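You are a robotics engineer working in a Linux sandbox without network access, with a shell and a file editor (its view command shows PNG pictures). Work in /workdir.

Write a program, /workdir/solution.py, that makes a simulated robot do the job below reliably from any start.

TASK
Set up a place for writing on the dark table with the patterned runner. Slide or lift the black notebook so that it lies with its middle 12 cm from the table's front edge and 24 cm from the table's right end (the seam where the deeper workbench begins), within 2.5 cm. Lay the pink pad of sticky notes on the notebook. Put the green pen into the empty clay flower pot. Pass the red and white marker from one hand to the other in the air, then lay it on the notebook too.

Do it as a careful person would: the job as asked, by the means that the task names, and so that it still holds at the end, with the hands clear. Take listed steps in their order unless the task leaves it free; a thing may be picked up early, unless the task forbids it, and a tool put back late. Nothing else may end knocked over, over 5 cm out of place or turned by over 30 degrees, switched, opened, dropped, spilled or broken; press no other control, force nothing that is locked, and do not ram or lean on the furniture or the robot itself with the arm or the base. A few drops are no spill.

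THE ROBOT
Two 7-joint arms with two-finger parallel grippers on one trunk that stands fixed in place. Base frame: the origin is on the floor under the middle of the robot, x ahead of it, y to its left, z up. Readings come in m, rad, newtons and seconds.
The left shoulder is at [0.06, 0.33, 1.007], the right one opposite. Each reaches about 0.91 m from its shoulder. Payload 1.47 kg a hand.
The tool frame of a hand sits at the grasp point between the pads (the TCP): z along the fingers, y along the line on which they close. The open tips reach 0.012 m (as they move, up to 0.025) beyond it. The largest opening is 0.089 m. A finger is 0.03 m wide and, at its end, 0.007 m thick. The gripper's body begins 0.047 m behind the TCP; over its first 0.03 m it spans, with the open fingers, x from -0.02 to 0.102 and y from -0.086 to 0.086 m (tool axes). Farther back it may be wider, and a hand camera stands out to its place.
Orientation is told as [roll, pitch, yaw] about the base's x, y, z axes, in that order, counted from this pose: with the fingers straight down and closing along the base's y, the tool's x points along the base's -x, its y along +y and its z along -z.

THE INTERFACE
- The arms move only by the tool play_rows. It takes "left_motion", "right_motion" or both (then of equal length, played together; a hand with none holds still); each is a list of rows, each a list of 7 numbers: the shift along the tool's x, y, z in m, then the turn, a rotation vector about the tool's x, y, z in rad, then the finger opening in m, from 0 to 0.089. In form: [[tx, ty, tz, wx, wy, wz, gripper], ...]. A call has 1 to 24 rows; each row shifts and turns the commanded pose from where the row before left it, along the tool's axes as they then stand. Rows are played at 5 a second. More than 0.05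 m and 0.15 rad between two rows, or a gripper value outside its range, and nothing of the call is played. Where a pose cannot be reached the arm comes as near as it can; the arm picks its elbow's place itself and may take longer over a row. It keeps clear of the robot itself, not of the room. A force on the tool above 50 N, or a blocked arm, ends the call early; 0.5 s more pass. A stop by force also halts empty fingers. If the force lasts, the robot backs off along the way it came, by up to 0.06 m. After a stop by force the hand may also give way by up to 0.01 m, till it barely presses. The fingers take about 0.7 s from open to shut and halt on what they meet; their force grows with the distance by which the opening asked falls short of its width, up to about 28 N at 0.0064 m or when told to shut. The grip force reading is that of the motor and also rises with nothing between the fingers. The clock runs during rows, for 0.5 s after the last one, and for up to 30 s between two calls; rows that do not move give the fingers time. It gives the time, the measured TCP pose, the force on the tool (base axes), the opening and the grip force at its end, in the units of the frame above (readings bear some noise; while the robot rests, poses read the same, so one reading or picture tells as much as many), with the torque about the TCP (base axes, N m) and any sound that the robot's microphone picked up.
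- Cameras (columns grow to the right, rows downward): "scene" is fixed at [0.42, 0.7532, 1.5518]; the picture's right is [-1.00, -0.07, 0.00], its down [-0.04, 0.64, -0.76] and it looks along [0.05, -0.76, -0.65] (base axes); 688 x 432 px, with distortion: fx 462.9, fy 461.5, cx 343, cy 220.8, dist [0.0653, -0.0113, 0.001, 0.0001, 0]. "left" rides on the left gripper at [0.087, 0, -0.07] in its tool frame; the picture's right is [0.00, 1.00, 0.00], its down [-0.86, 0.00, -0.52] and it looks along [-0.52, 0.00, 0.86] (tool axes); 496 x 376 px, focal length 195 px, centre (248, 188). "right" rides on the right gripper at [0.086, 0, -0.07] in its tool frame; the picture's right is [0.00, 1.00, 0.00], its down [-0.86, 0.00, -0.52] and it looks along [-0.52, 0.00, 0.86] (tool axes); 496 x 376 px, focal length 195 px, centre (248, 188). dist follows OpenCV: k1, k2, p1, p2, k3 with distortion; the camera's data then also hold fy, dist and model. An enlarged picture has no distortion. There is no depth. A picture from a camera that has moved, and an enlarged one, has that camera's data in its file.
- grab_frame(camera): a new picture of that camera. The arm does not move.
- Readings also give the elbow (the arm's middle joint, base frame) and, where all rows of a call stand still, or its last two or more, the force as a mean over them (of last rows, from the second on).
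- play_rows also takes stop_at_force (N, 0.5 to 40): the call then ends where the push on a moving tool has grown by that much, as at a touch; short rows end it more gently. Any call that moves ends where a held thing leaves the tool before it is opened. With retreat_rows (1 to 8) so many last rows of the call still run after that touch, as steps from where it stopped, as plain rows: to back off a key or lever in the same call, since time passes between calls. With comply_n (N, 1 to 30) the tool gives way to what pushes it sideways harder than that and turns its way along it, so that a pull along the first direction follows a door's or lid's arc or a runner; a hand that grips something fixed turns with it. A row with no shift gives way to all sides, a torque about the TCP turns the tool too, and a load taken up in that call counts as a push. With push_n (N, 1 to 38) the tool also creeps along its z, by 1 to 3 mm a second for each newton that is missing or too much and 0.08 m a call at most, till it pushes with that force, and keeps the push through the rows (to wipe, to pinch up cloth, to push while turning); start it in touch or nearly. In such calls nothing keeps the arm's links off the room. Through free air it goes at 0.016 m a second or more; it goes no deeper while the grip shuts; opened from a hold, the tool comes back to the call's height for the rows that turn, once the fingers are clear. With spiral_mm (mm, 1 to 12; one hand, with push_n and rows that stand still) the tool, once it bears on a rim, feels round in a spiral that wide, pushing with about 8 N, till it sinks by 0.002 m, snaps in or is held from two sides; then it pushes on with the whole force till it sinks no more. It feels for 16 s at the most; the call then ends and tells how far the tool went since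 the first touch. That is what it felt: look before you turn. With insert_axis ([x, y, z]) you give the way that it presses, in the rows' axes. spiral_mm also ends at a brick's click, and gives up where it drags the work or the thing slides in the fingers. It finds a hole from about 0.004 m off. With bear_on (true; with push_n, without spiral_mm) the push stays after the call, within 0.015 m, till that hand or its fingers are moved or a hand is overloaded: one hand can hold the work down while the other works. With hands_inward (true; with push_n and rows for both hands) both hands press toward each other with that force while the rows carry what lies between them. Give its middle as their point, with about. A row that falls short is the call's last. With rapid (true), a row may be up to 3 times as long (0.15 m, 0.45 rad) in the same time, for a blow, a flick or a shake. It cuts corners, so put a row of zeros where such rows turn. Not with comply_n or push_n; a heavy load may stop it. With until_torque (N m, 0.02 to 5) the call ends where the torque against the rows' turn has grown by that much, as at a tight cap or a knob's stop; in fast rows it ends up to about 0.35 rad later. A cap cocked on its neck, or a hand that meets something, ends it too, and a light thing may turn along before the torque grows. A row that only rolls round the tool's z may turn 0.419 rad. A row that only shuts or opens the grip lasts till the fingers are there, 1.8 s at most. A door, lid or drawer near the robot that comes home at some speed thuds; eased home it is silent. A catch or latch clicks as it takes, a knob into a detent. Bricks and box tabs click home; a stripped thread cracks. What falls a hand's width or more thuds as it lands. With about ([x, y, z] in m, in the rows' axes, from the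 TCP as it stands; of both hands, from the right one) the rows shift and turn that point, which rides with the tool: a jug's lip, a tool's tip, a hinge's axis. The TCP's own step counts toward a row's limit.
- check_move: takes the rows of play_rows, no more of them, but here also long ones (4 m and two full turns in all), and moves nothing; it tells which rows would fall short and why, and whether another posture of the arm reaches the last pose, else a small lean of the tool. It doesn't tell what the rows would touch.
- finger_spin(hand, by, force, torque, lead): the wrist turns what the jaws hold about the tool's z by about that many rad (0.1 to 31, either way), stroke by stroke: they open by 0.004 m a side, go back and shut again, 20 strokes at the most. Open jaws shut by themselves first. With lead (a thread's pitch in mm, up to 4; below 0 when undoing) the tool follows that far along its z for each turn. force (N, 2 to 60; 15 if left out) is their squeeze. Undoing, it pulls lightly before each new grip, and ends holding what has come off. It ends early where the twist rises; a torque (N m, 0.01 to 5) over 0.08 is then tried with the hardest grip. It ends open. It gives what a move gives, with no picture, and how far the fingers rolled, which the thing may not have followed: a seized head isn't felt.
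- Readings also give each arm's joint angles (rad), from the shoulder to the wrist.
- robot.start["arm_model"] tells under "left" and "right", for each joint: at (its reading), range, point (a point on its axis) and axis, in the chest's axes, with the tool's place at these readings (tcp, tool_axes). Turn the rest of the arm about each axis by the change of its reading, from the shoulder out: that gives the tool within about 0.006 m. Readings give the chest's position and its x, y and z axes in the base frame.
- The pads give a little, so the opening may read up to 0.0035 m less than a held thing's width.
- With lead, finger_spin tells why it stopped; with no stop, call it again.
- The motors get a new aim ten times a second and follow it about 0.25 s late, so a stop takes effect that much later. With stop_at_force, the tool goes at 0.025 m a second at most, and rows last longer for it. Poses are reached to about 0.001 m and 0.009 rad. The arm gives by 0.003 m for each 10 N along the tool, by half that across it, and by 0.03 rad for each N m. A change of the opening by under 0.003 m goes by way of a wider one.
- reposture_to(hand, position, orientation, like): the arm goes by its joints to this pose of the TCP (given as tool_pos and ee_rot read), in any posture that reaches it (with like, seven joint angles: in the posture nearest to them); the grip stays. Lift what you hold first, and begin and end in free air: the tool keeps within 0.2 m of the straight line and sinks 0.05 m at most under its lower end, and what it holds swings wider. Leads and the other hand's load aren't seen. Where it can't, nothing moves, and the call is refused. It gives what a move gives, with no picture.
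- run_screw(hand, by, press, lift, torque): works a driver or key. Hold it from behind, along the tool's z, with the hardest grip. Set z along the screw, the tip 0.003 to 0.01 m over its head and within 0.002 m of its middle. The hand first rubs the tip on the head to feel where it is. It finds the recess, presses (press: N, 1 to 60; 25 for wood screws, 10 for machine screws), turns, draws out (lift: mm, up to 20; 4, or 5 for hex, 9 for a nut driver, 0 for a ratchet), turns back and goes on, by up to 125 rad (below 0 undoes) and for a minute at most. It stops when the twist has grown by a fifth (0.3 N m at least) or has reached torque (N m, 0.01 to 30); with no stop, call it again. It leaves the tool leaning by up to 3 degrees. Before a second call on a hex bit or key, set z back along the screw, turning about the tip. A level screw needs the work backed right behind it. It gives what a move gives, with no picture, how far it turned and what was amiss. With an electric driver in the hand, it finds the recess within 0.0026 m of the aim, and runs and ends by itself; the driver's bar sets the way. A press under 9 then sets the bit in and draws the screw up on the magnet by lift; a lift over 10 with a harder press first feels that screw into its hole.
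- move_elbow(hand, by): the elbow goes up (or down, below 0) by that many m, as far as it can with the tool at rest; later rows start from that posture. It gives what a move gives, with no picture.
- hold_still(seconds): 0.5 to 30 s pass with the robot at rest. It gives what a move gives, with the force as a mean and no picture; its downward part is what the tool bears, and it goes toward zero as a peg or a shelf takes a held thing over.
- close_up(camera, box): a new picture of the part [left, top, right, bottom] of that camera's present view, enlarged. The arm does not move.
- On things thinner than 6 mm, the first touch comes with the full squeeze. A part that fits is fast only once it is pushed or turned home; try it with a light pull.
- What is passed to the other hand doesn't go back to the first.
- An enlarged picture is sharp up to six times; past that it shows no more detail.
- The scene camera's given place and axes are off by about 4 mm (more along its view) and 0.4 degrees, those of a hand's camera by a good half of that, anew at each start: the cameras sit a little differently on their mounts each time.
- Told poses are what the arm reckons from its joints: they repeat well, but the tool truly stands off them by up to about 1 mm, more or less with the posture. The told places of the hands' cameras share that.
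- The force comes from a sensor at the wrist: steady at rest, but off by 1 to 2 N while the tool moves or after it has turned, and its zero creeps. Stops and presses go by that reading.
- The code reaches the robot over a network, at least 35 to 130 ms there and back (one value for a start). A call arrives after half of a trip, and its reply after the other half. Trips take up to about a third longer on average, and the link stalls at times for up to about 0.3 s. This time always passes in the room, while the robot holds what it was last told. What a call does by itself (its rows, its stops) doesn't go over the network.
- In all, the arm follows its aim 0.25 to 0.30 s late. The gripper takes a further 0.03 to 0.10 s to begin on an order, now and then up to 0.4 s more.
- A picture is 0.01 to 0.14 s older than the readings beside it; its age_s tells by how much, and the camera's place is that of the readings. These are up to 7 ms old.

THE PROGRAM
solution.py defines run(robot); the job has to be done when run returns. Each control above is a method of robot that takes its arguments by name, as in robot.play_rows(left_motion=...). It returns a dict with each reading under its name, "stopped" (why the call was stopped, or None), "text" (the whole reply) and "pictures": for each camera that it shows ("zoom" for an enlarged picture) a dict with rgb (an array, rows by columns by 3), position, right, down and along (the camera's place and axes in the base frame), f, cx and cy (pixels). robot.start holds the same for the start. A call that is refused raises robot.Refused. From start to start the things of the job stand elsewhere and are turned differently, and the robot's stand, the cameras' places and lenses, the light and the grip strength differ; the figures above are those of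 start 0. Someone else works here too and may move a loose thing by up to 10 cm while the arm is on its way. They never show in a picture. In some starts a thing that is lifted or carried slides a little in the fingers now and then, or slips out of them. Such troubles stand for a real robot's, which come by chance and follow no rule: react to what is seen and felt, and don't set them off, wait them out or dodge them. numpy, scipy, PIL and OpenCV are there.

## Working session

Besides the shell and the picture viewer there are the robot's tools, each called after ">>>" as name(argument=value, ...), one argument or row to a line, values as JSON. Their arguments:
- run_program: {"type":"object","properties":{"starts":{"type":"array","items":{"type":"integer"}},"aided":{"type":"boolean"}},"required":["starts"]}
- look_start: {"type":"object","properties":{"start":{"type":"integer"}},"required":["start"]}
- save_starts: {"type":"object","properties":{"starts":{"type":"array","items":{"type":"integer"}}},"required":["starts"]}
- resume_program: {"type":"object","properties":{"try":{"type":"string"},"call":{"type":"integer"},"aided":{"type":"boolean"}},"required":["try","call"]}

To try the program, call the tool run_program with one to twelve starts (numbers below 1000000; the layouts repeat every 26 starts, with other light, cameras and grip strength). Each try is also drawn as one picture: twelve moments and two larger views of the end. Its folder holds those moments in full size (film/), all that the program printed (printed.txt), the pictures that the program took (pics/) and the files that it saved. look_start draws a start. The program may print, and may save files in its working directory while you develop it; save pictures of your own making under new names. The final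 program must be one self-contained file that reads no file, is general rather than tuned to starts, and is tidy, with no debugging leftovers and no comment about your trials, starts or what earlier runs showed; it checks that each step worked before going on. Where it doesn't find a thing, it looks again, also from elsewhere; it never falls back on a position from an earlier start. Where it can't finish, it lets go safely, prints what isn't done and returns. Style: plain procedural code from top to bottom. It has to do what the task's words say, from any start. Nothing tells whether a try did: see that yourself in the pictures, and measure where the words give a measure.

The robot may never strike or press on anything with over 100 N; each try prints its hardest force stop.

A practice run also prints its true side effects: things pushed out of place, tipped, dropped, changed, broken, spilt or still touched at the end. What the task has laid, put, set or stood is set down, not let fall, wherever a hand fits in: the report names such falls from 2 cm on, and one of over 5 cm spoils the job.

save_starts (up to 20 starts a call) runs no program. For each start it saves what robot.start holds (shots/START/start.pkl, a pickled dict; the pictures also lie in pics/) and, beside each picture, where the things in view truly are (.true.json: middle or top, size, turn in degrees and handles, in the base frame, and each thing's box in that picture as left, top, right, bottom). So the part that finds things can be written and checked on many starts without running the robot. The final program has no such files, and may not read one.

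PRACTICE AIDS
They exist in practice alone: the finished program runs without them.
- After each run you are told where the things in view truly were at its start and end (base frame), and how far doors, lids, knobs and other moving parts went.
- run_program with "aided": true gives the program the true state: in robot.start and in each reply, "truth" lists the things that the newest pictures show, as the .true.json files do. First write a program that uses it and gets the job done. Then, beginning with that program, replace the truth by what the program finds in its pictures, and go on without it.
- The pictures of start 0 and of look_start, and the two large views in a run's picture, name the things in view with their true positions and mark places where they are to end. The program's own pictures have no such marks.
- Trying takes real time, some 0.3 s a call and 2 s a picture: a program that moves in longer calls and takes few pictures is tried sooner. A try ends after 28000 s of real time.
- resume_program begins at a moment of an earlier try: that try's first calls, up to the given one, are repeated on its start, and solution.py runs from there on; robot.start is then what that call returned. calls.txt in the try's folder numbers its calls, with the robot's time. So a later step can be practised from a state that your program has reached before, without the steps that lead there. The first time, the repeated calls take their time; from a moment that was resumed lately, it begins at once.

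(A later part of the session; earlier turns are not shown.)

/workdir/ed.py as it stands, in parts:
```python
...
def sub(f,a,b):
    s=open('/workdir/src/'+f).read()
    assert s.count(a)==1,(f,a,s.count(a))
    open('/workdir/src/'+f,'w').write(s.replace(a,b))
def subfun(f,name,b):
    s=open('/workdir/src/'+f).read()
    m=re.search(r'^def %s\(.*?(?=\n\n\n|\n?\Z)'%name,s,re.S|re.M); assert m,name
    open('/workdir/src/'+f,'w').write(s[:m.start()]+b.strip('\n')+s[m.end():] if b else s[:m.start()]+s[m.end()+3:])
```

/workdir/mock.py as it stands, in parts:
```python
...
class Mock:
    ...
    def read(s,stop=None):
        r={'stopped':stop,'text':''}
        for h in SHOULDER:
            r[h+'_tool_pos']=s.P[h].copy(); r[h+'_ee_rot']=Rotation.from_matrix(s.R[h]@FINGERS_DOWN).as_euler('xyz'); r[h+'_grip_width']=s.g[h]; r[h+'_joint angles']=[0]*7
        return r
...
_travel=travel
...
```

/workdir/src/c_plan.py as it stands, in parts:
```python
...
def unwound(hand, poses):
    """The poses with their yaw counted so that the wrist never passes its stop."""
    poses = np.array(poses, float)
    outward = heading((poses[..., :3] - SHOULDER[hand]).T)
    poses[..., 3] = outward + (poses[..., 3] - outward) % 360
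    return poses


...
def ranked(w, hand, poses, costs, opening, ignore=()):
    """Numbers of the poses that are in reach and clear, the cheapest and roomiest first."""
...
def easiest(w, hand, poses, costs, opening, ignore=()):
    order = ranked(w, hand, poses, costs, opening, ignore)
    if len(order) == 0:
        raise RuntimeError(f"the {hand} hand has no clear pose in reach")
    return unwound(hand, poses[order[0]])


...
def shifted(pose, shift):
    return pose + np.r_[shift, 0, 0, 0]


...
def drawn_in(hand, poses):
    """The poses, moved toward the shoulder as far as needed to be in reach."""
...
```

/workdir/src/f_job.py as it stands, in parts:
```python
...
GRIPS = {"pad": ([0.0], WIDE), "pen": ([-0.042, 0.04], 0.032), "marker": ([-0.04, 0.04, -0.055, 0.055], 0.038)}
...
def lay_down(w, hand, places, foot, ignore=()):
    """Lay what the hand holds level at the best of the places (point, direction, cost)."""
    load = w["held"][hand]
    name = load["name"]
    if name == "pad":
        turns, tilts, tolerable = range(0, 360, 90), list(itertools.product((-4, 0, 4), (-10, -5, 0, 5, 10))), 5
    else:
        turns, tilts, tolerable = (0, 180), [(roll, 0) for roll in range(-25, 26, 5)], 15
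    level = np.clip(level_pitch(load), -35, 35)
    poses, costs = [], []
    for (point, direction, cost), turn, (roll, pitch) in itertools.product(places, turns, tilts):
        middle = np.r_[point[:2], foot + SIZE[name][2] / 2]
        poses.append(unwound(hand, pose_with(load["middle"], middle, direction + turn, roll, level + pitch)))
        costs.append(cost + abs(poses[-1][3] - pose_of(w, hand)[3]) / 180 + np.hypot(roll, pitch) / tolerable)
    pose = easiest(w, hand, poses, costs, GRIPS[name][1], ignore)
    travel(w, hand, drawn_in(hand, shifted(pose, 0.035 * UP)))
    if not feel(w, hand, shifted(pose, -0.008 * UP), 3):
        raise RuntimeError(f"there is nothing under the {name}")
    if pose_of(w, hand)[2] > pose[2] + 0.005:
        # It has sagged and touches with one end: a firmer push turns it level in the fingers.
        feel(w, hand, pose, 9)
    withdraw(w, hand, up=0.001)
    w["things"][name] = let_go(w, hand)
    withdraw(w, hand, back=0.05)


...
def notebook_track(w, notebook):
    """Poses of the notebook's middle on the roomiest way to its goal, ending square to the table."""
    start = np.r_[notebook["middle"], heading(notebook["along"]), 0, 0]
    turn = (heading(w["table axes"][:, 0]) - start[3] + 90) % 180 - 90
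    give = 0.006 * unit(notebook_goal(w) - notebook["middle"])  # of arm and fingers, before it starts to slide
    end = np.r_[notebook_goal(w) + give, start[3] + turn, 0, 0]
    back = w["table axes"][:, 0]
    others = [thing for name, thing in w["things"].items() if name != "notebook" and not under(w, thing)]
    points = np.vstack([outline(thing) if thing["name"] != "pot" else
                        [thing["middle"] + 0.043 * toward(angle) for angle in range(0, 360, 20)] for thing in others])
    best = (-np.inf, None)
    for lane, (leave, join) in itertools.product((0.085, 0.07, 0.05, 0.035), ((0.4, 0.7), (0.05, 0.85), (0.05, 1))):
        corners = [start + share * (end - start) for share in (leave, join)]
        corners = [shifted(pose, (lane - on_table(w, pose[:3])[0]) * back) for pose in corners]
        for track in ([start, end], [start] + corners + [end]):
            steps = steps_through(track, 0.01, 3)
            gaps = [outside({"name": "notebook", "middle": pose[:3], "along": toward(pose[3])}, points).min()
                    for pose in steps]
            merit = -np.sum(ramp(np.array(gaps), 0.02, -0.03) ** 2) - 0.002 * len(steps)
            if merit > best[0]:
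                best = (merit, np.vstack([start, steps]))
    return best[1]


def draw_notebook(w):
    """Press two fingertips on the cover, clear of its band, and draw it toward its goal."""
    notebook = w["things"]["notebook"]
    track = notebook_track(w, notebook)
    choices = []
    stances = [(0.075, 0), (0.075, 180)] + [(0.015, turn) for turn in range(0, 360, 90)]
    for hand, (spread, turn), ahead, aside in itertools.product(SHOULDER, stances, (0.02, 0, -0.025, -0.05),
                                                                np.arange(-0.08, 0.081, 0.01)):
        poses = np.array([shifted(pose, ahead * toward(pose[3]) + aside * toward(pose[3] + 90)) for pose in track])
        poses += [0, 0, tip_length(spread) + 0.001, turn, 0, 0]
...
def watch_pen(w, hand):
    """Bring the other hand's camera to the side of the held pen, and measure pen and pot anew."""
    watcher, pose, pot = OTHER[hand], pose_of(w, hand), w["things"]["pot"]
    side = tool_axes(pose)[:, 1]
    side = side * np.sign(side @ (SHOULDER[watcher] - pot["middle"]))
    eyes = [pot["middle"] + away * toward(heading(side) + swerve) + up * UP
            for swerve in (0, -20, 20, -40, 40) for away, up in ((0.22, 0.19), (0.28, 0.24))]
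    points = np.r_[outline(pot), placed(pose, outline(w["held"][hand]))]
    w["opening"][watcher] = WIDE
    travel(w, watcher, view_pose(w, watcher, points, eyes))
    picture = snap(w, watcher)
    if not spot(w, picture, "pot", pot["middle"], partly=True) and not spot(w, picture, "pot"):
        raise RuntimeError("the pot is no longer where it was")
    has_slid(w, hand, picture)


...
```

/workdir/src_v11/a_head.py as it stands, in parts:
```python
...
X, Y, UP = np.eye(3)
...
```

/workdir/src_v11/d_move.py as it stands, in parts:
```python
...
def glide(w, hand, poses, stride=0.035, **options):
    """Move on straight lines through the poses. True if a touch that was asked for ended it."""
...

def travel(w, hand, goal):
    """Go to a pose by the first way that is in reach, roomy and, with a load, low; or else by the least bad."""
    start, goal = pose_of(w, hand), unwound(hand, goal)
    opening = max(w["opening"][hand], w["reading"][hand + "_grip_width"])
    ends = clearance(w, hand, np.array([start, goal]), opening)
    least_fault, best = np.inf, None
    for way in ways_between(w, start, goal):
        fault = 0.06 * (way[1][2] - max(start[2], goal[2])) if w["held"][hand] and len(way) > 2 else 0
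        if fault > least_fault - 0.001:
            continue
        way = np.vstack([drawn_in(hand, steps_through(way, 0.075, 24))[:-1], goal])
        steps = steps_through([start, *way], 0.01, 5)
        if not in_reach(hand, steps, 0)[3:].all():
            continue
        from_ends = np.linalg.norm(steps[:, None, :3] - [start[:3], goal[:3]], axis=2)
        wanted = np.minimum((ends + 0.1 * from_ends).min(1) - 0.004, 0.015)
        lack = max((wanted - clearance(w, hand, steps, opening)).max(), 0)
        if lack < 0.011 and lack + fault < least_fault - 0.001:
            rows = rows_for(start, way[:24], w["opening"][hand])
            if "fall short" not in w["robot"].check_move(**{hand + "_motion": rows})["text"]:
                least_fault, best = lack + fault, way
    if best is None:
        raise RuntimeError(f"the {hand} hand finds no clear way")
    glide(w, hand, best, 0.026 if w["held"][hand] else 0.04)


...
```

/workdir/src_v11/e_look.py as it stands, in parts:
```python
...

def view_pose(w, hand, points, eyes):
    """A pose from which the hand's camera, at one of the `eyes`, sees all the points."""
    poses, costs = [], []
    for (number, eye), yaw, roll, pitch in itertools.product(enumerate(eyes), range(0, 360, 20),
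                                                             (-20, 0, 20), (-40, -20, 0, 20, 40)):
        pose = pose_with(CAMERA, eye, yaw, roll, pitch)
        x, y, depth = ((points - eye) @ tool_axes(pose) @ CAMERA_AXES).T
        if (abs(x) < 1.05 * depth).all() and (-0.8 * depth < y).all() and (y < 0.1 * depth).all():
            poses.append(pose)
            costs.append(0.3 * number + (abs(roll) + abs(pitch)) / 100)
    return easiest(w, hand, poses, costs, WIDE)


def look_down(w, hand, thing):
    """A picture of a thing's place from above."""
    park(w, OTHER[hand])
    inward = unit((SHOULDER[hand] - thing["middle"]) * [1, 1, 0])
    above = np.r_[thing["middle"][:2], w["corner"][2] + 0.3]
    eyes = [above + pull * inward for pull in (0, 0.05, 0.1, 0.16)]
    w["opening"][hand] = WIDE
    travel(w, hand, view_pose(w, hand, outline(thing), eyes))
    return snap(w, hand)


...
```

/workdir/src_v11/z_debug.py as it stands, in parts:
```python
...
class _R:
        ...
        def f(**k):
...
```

```bash
cd /workdir && cat mock.py && cat src/z_debug.py && cat ed.py && cat S.py && cat L && ls runs
```

```text
# kinematic mock: tests the planning only
import sys,json,pickle,io,contextlib,time
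exec(''.join(open('src/'+f).read() for f in('a_head.py','b_see.py','c_plan.py','d_move.py','e_look.py','f_job.py')))
NM={'notebook':'black notebook','pad':'sticky notes','pen':'pen','marker':'marker pen','pot':'clay plant pot'}
class Mock:
    class Refused(Exception): pass
    def __init__(s,n,rng):
        T={}
        for c in ('scene','left','right'):
            for t in json.load(open(f'shots/{n%26}/pics/000_{c}.true.json'))['things']: T[t['name']]=t
        s.T={k:{'name':k,'middle':np.array(T[o]['centre']),'along':toward(T[o]['yaw'])} for k,o in NM.items()}
        s.corner=np.r_[s.T['notebook']['middle'][:2]-[.05,.511],.9]; s.note=[]; s.rng=rng; s.wild=n>=26; s.slips=2*(n>=1000)
        s.P={h:np.array(PARKED[h][:3],float) for h in SHOULDER}; s.R={h:tool_axes(np.array(PARKED[h],float)) for h in SHOULDER}
        s.g={h:WIDE for h in SHOULDER}; s.held={h:None for h in SHOULDER}; s.start=s.read(); s.rows=0; s.near={}; s.top={}; s.moves=2*(n>=2000)
        if s.wild and n<2000: s.move(list(NM)[rng.integers(5)])
    def move(s,k):
            t=s.T[k]; rng=s.rng; on=[q for q in('pad','marker','pen') if .92<s.T[q]['middle'][2]<.94] if k=='notebook' else []
            for _ in range(200):
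                u=dict(t,middle=t['middle']+rng.uniform(.04,.1)*toward(rng.uniform(0,360)))
                def dense(a): 
                    if a['name']=='pot': return np.array([a['middle']+.05*toward(q) for q in range(0,360,20)])
                    o=outline(a); return np.vstack([np.linspace(o[i],o[j],12) for i,j in((0,2),(2,8),(8,6),(6,0))])
                P=dense(u)-s.corner; c=u['middle']-s.corner
                if c[0]>.04 and P[:,0].max()<.36 and P[:,1].min()>-.05 and P[:,1].max()<.82 and not((P[:,0]>.23)&(P[:,1]>.62)).any() and all(outside(o,dense(u)).min()>.01 and outside(u,dense(o)).min()>.01 for q,o in s.T.items() if q!=k and q not in on):
                    for q in on: s.T[q]['middle']=s.T[q]['middle']+u['middle']-t['middle']
                    s.T[k]=u; s.note.append('%s@%.2f,%.2f'%(k,*c[:2])); break
    def read(s,stop=None):
        r={'stopped':stop,'text':''}
        for h in SHOULDER:
            r[h+'_tool_pos']=s.P[h].copy(); r[h+'_ee_rot']=Rotation.from_matrix(s.R[h]@FINGERS_DOWN).as_euler('xyz'); r[h+'_grip_width']=s.g[h]; r[h+'_joint angles']=[0]*7
        return r
    def hold_still(s,**k): return s.read()
    def check_move(s,**k): return {'text':''}
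    def floor(s,p,but=None):
        if but!='pot' and outside(s.T['pot'],p)<0: return .908
        return .918 if outside(s.T['notebook'],p)<0 else .9
    def play_rows(s,stop_at_force=None,push_n=None,**k):
        (h,rows),=k.items(); h=h[:-7]; assert 1<=len(rows)<=24
        for r in rows:
            r=np.array(r); assert np.linalg.norm(r[:3])<=.05 and np.linalg.norm(r[3:6])<=.15 and 0<=r[6]<=.089,r
            P,R=s.P[h],s.R[h]; s.P[h]=P+R@r[:3]; s.R[h]=R@Rotation.from_rotvec(r[3:6]).as_matrix(); D=s.R[h]@R.T
            names=[s.held[h]] if s.held[h] else s.touched if push_n else []
            for q in names: t=s.T[q]; t['middle']=s.P[h]+D@(t['middle']-P); t['along']=D@t['along']
            q=s.held[h]; tip=s.P[h]+s.R[h][:,2]*tip_length(s.g[h])
            if q and r[6]>SIZE[q][1]+.002:
                s.held[h]=None; t=s.T[q]; pose=pose_of({'reading':s.read()},h); s.note.append('-%s%s(%d,%d,%d)'%(h[0],q[:3],*pose[3:]))
                if q not in s.held.values() and s.floor(t['middle'])!=.908: t['middle'][2]=s.floor(t['middle'])+SIZE[q][2]/2; t['along']=toward(heading(t['along']))
            elif not q:
                for q in('pad','pen','marker'):
                    t=s.T[q]; d=tip-t['middle']; a=d@t['along']
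                    if r[6]<SIZE[q][1]<s.g[h] and abs(a)<.07 and np.linalg.norm(d-a*t['along'])<.014:
                        s.held[h]=q; pose=pose_of({'reading':s.read()},h); s.note.append('+%s%s(%d,%d,%d)'%(h[0],q[:3],*pose[3:]))
                        if s.wild and q!='pad' and s.rng.random()<.3 and t['middle'][2]<.93 and (q=='pen' or h=='right'):
                            D=Rotation.from_rotvec(s.R[h][:,1]*.45*np.sign(np.cross(s.R[h][:,1],d)[2])).as_matrix(); t['middle']=tip-D@d; t['along']=D@t['along']; s.note.append('sag')
            q=s.held[h]; s.g[h]=max(r[6],SIZE[q][1]) if q else r[6]
            if stop_at_force:
                for u in('pad','pen','marker'):
                    if not q and s.g[h]<.005 and outside(s.T[u],tip)<0 and tip[2]<s.T[u]['middle'][2]+SIZE[u][2]/2: s.touched=[u]; s.note.append('drag'); return s.read('force')
                if tip[2]<s.floor(tip)-.0005: s.touched=['notebook']+[q for q in('pad','marker','pen') if .92<s.T[q]['middle'][2]<.94]; s.P[h][2]+=s.floor(tip)-tip[2]; return s.read('force')
                if q:
                    t=s.T[q]; e=t['middle']-t['along']*np.sign(t['along'][2])*SIZE[q][0]/2
                    if e[2]-SIZE[q][2]/2<s.floor(t['middle']): return s.read('force')
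            s.rows+=1
            for k in('notebook','pad','pen','marker'):
                nr=np.linalg.norm(s.P[h]-s.T[k]['middle'])<.14
                if nr and not s.near.get((h,k)) and s.moves and s.T[k]['middle'][2]<.93 and s.rng.random()<.25: s.moves-=1; s.move(k)
                s.near[h,k]=nr
            if q: s.top[q]=s.top.get(q,0)+int(s.T[q]['middle'][2]>(1.01 if q=='pen' else .97))
            if q and s.slips and list(s.held.values()).count(q)==1 and s.rng.random()<.012:
                t=s.T[q]; hgt=t['middle'][2]-.9
                for k in range(300):
                    u=dict(t,middle=t['middle']+s.rng.normal(0,.003+.15*hgt+k*2e-4,3),along=toward(heading(t['along'])+s.rng.normal(0,5+200*hgt)))
                    o=outline(u); P=np.vstack([np.linspace(o[i],o[j],12) for i,j in((0,2),(2,8),(8,6),(6,0))])
                    if all(outside(s.T[v],P).min()>(-.015 if v=='pot' else 0) for v in('pot','pad','marker') if v!=q): break
                u['middle'][2]=(.918 if outside(s.T['notebook'],u['middle'])<0 else .9)+SIZE[q][2]/2
                s.T[q]=u; s.held[h]=None; s.g[h]=r[6]; s.slips-=1; s.note.append('slip%.2f@%.2f,%.2f'%(hgt,*(u['middle']-s.corner)[:2])); return s.read('held thing left')
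        return s.read()
def snap(w,camera):
    if camera=='scene': return dict(SC,M=w['robot'])
    M=w['robot']; A=M.R[camera]@CAMERA_AXES
    return {'rgb':np.zeros((376,496,3),np.uint8),'position':M.P[camera]+M.R[camera]@CAMERA,'right':A[:,0],'down':A[:,1],'along':A[:,2],'f':195,'cx':248,'cy':188,'M':M}
SC=pickle.load(open('shots/0/start.pkl','rb'))['pictures']['scene']
def locate(picture,name,centre,span,axes=(X,Y),strictness=1,grip=None):
    t=picture['M'].T[name]; d=np.array(axes)@(t['middle']-centre); in_hand=grip is not None
    if (abs(d+np.array(axes)@t['along']*(grip or 0))>np.array(span)+.007).any() or (not in_hand and abs(t['along'][2])>.3): return None
    return {'name':name,'middle':centre+d@np.array(axes),'along':t['along'].copy(),'score':.9}
def band_in_place(p,n): return np.linalg.norm((p['M'].T['notebook']['middle']-n['middle'])[:2])<.012
def survey(w):
    M=w['robot']; w['corner']=M.corner
    w['things']={k:dict(t,middle=np.r_[t['middle'][:2],.9+LEVEL[k]],foot=.9) for k,t in M.T.items()}
def pen_is_in_pot(w):
    find(w,'pot'); M=w['robot']; w['pen in pot']=M.T['pen']['middle'][2]>.94; return w['pen in pot']
STEPS[2]=(STEPS[2][0],STEPS[2][1],pen_is_in_pot)
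_travel=travel
def travel(w,hand,goal):
    try: _travel(w,hand,goal)
    except RuntimeError as e:
        f=lambda p:'(%.2f,%.2f,%.2f,%d,%d,%d)'%tuple(p)
        raise RuntimeError('%s %s %s'%(str(e)[4:9]+' noway',f(pose_of(w,hand)),f(unwound(hand,goal))))
def one(n):
    M=Mock(n,np.random.default_rng(n)); f=io.StringIO()
    with contextlib.redirect_stdout(f): run(M)
    L=[l.replace('Trying again to ','')[:12]+':'+l.split(':')[-1] for l in f.getvalue().split('\n') if l and not l.startswith('Not done')]
    if n>=1000 and 'Stopping' not in f.getvalue(): L=[l for l in L if 'is not in the' not in l]
    return n,'%d/%s'%(M.rows,','.join(map(str,M.top.values()))),' '.join(M.note[:12]),list(dict.fromkeys(L))
if __name__=='__main__':
    from multiprocessing import Pool
    with Pool(2) as p:
        for n,rows,note,L in p.imap(one,eval(sys.argv[1])):
            if L or len(sys.argv)>2: print(n,rows,note,*L,flush=True)


# ======== development only ========
import pickle as _pk, time as _tm, traceback as _tb
_L=open('log.txt','w'); _D={'d':0,'n':0,'T':{},'calls':0}
np.set_printoptions(precision=4,suppress=True,linewidth=250)
def _log(*a):
    _L.write('  '*_D['d']+' '.join(str(x) for x in a)+'\n'); _L.flush()
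def _s(x):
    if isinstance(x,dict):
        if 'robot' in x: _D['w']=x; return ''
        if 'rgb' in x: return 'pic%s'%x.get('n')
        return '{'+' '.join(_s(v) for k,v in x.items() if k not in('across','picture'))+'}'
    if isinstance(x,(list,tuple)): return '('+' '.join(_s(v) for v in (x if len(x)<7 else x[-1:]))+')'
    if isinstance(x,np.ndarray):
        if x.ndim>1: return 'arr'
        return '['+' '.join(('%.4f' if i<3 or abs(x).max()<0.1 else '%.0f')%v for i,v in enumerate(x))+']'
    if isinstance(x,(float,np.floating)): return '%.4f'%x
    if callable(x): return ''
    return str(x)
def _wrap(name,one=False):
    f=globals()[name]
    def g(*a,**k):
        head=name+' '+' '.join(_s(x) for x in a)+(' '+str(k) if k else '')
        if not one: _log(head)
        _D['d']+=1
        try: r=f(*a,**k)
        except Exception as e:
            _D['d']-=1; _log('!!',head if one else name,repr(e)[:200]); raise
        _D['d']-=1
        if one: _log(head,'->',_s(r))
        elif r is not None: _log('  ->',_s(r))
        return r
    globals()[name]=g
_snap=snap
def snap(w,camera):
    p=_snap(w,camera); _D['n']+=1; p['n']=_D['n']
    _pk.dump(dict(p,truth=dict(_D['T']),reading={k:v for k,v in w['reading'].items() if k!='pictures'},held=w['held']),open('p%03d.pkl'%_D['n'],'wb')); _log('snap',camera,_D['n']); return p
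for _n in 'travel glide find pick_up lay_down survey draw_notebook draw_clear stand_pen withdraw pass_marker let_go take_hold park swing set_fingers free_hands'.split(): _wrap(_n)
for _n in 'locate mount_error table_corner choose_grip has_slid'.split(): _wrap(_n,True)
_NM={'black notebook':'notebook','sticky notes':'pad','pen':'pen','marker pen':'marker','clay plant pot':'pot'}
class _R:
    def __init__(s,r): s._r=r; s.start=r.start; s.Refused=r.Refused
    def __getattr__(s,n):
        def f(**k):
            r=getattr(s._r,n)(**k); _D['calls']+=1
            h='left' if 'left_motion' in k or k.get('hand')=='left' else 'right'
            if 'time_s' in r: _log('#%d'%_D['calls'],'t',r['time_s'],r[h+'_tool_pos'],'w',r[h+'_grip_width'],'F',r[h+'_ft_force'],'q',np.round(r[h+'_joint angles'],1).tolist(),(r['stopped'] or '')[:75])
            elif n=='check_move' and 'short' in r['text']: _log('#%d'%_D['calls'],r['text'][:200])
            for t in r.get('truth',[]):
                if t['name'] in('black notebook','sticky notes','pen','marker pen','clay plant pot') and _D['T'].get(t['name'])!=t:
                    old=_D['T'].get(t['name']); _D['T'][t['name']]=t; k=_NM[t['name']]; note=''
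                    hs=[x for x,l in _D['w']['held'].items() if l and l['name']==k]
                    if hs and 'time_s' in r:
                        P=pose_of({'reading':r},hs[0]); e=(np.array(t['centre'])-P[:3])@tool_axes(P)-_D['w']['held'][hs[0]]['middle']
                        note='INHAND %s'%np.round(e*1000).astype(int)
                    elif old and not hs and np.linalg.norm(np.subtract(old['centre'],t['centre']))>0.004: note='MOVED %s turn %d'%(np.round(np.subtract(t['centre'],old['centre'])*1000).astype(int),t['yaw']-old['yaw'])
                    _log('TRUE',k,t['centre'],t['yaw'],t['tilt'],note)
            return r
        return f
_run=run
def run(robot):
    t=_tm.time()
    try: _run(_R(robot))
    except Exception: _log(_tb.format_exc()); raise
    _log('real',_tm.time()-t,'touch',_D['w'].get('touch'))
import re
def sub(f,a,b):
    s=open('/workdir/src/'+f).read()
    assert s.count(a)==1,(f,a,s.count(a))
    open('/workdir/src/'+f,'w').write(s.replace(a,b))
def subfun(f,name,b):
    s=open('/workdir/src/'+f).read()
    m=re.search(r'^def %s\(.*?(?=\n\n\n|\n?\Z)'%name,s,re.S|re.M); assert m,name
    open('/workdir/src/'+f,'w').write(s[:m.start()]+b.strip('\n')+s[m.end():] if b else s[:m.start()]+s[m.end()+3:])
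import sys,re,json
import numpy as np
for d in sys.argv[1:]:
    L=open(d+'/log.txt').read().split('\n'); print('==',d,L[-2][:40]); last=None; lastin=None; push=False
    for i,l in enumerate(L,1):
        s=l.strip()
        if s.startswith('glide'): push='push_n' in s
        if s.startswith('snap'): push=True
        if s.startswith('!!'):
            m=s[s.find('Error('):][:110] if 'Error(' in s else s[:150]
            if last is None or m!=last[0] or i-last[1]>12: print(i,'!!',s.split()[1],m)
            last=(m,i)
        elif 'MOVED' in s and not('notebook' in s and push):
            v=np.array(re.search(r'MOVED \[(.*?)\]',s).group(1).split(),float)
            if 'pen ' in s and np.linalg.norm(v)<17 and '0.96' in s: continue
            print(i,s[:110])
        elif 'INHAND' in s:
            v=np.array(re.search(r'INHAND \[(.*?)\]',s).group(1).split(),float)
            if abs(v).max()>6 and (lastin is None or abs(v-lastin).max()>3): print(i,s[:110])
            lastin=v
        elif s.startswith('#') and ' F [' in s:
            F=json.loads(re.search(r' F (\[.*?\])',s).group(1))
            if np.linalg.norm(F)>(22 if push else 8): print(i,s[:100])
        elif 'has_slid' in s and 'True' in s.split('->')[-1] or s.startswith('draw_clear') or s.startswith('free_hands'): print(i,s[:100])
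#!/bin/sh
sed -n "$2p" /workdir/runs/$1/log.txt | grep -vE '^ *-> False|locate|snap|glide.*arr|^ *park (left|right)$' | sed 's/  */ /g; s/, /,/g; s/0\.\([0-9][0-9][0-9]\)[0-9]/.\1/g; s/stopped in row/stop/; s/ (\(left\|right\) hand)//' | cut -c1-${3:-135}
003_start0
004_start0
005_start11
005_start2
005_start24
005_start3
005_start4
005_start7
006_start24
007_start0
008_start1
008_start2
008_start3
008_start4
008_start5
008_start6
009_start13
009_start18
009_start2
009_start24
009_start4
009_start7
010_start0
010_start1
010_start16
010_start18
010_start4
010_start7
011_start10
011_start12
011_start14
011_start15
011_start17
011_start19
011_start20
011_start21
011_start22
011_start23
011_start8
011_start9
```

```bash
cd /workdir && cat > /tmp/e1.py <<'EOF'
import sys; sys.path.insert(0,'/workdir')
from ed import *
sub('d_move.py','''def travel(w, hand, goal):
    """Go to a pose by the first way that is in reach, roomy and, with a load, low; or else by the least bad."""''','''def clear_way(w, hand, goal):
    """The first way to a pose that is in reach, roomy and, with a load, low; or else the least bad; or None."""''')
sub('d_move.py','''    if best is None:
        raise RuntimeError(f"the {hand} hand finds no clear way")
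    glide(w, hand, best, 0.026 if w["held"][hand] else 0.04)
''','''    return best


def travel(w, hand, *goals):
    """Go to the first of the poses to which there is a clear way, and return its number."""
    for number, goal in enumerate(goals):
        way = clear_way(w, hand, goal)
        if way is not None:
            glide(w, hand, way, 0.026 if w["held"][hand] else 0.04)
            return number
    raise RuntimeError(f"the {hand} hand finds no clear way")
''')
subfun('c_plan.py','easiest','''def shortlist(w, hand, poses, costs, opening, ignore=()):
    """The best of the poses, followed by a few from ever farther down the ranking."""
    order = ranked(w, hand, poses, costs, opening, ignore)
    return [unwound(hand, poses[order[rank]]) for rank in (0, 4, 15, 40, 100) if rank < len(order)]
''')
sub('e_look.py','''def view_pose(w, hand, points, eyes):
    """A pose from which''','''def view_poses(w, hand, points, eyes):
    """Poses from which''')
sub('e_look.py','return easiest(','return shortlist(')
sub('e_look.py','travel(w, hand, view_pose(','travel(w, hand, *view_poses(')
sub('f_job.py','travel(w, watcher, view_pose(','travel(w, watcher, *view_poses(')
sub('f_job.py','''    pose = easiest(w, hand, poses, costs, GRIPS[name][1], ignore)
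    travel(w, hand, drawn_in(hand, shifted(pose, 0.035 * UP)))
''','''    poses = shortlist(w, hand, poses, costs, GRIPS[name][1], ignore)
    pose = poses[travel(w, hand, *(drawn_in(hand, shifted(pose, 0.035 * UP)) for pose in poses))]
''')
s=open('mock.py').read()
s=s.replace('''def travel(w,hand,goal):
    try: _travel(w,hand,goal)''','''def travel(w,hand,*goals):
    try: return _travel(w,hand,*goals)''').replace("f(unwound(hand,goal))","f(unwound(hand,goals[0])) if goals else 'nogoal'")
s=s.replace("    except RuntimeError as e:\n        f=lambda","    except RuntimeError as e:\n        if 'clear way' not in str(e): raise\n        f=lambda")
open('mock.py','w').write(s)
EOF
python3 /tmp/e1.py && grep -n "easiest\|view_pose(" src/*.py; ./build.sh; export OMP_NUM_THREADS=1 OPENBLAS_NUM_THREADS=1; time python3 mock.py '[0,1,2,23,2041,2084,2108,2160,2072]' v
```

```text
1447 solution.py
0 667/0,26,20 +lpad(271,0,-14) -lpad(270,0,-14) +lpen(40,0,0) -lpen(120,0,68) +rmar(65,0,-7) +lmar(180,50,0) -rmar(180,-50,-6) -lmar(195,19,0)
1 662/0,26,34 +lpad(262,0,-6) -lpad(270,0,-7) +lpen(119,0,0) -lpen(120,0,67) +rmar(51,0,0) +lmar(179,49,0) -rmar(180,-50,0) -lmar(180,0,0)
2 600/0,22,26 +lpad(268,0,-7) -lpad(269,0,-7) +lpen(345,-4,0) -lpen(119,0,68) +rmar(264,0,14) +lmar(179,50,0) -rmar(179,-50,13) -lmar(194,20,0)
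23 641/0,26,19 +lpad(113,0,0) -lpad(90,0,0) +lpen(152,0,0) -lpen(120,0,68) +rmar(282,5,0) +lmar(179,50,0) -rmar(180,-49,0) -lmar(180,14,0)
2041 1038/0,25 +lpad(270,0,-14) -lpad(270,0,-14) +lpen(223,0,6) slip0.08@0.26,0.43 drag drag drag drag drag drag put the pen : the pen is not in the left hand put the pen : the pen could not be gripped where it lay put the pen : the pen seems to have been moved Stopping: th: the pen could not be gripped where it lay
2084 1283/0,44,34 +lpad(260,0,0) notebook@0.13,0.16 notebook@0.09,0.11 -lpad(270,0,0) +lpad(269,0,0) -lpad(270,0,0) +lpen(287,0,7) slip0.13@0.16,0.39 drag +lpen(292,3,-14) slip0.03@0.09,0.47 +lpen(20,0,0) lay the pad : there is nothing under the pad slide the no: it does not look done put the pen : the pen could not be gripped where it lay
2108 949/0,22,52 +lpad(268,0,-7) -lpad(269,0,-7) +lpen(345,-4,0) -lpen(119,0,68) +rmar(264,0,14) slip0.07@0.21,0.24 notebook@0.07,0.25 +rmar(80,20,-6) slip0.07@0.18,0.20 +rmar(141,0,0) -rmar(89,0,0) +rmar(90,0,0) slide the no: it does not look done pass the mar: the marker is not to be seen in the right hand
2160 967/0,49,26 +lpad(268,0,-7) -lpad(269,0,-7) +lpen(345,-4,0) sag slip0.02@0.15,0.62 +lpen(130,0,0) sag slip0.08@0.22,0.48 pen@0.22,0.53 +lpen(306,0,0) -lpen(119,0,68) +rmar(264,0,14) put the pen : the pen seems to have been moved
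2072 971/0,27,60 +lpad(270,0,-6) -lpad(270,0,-6) +lpen(332,0,0) -lpen(130,0,68) +rmar(352,-3,-21) sag notebook@0.07,0.30 slip0.11@0.23,0.11 notebook@0.05,0.21 +rmar(105,0,0) +lmar(180,49,0) -rmar(180,-49,0) pass the mar: the hands have no place to meet slide the no: the notebook seems to have been moved
real	0m32.831s
user	0m59.900s
sys	0m0.568s
```

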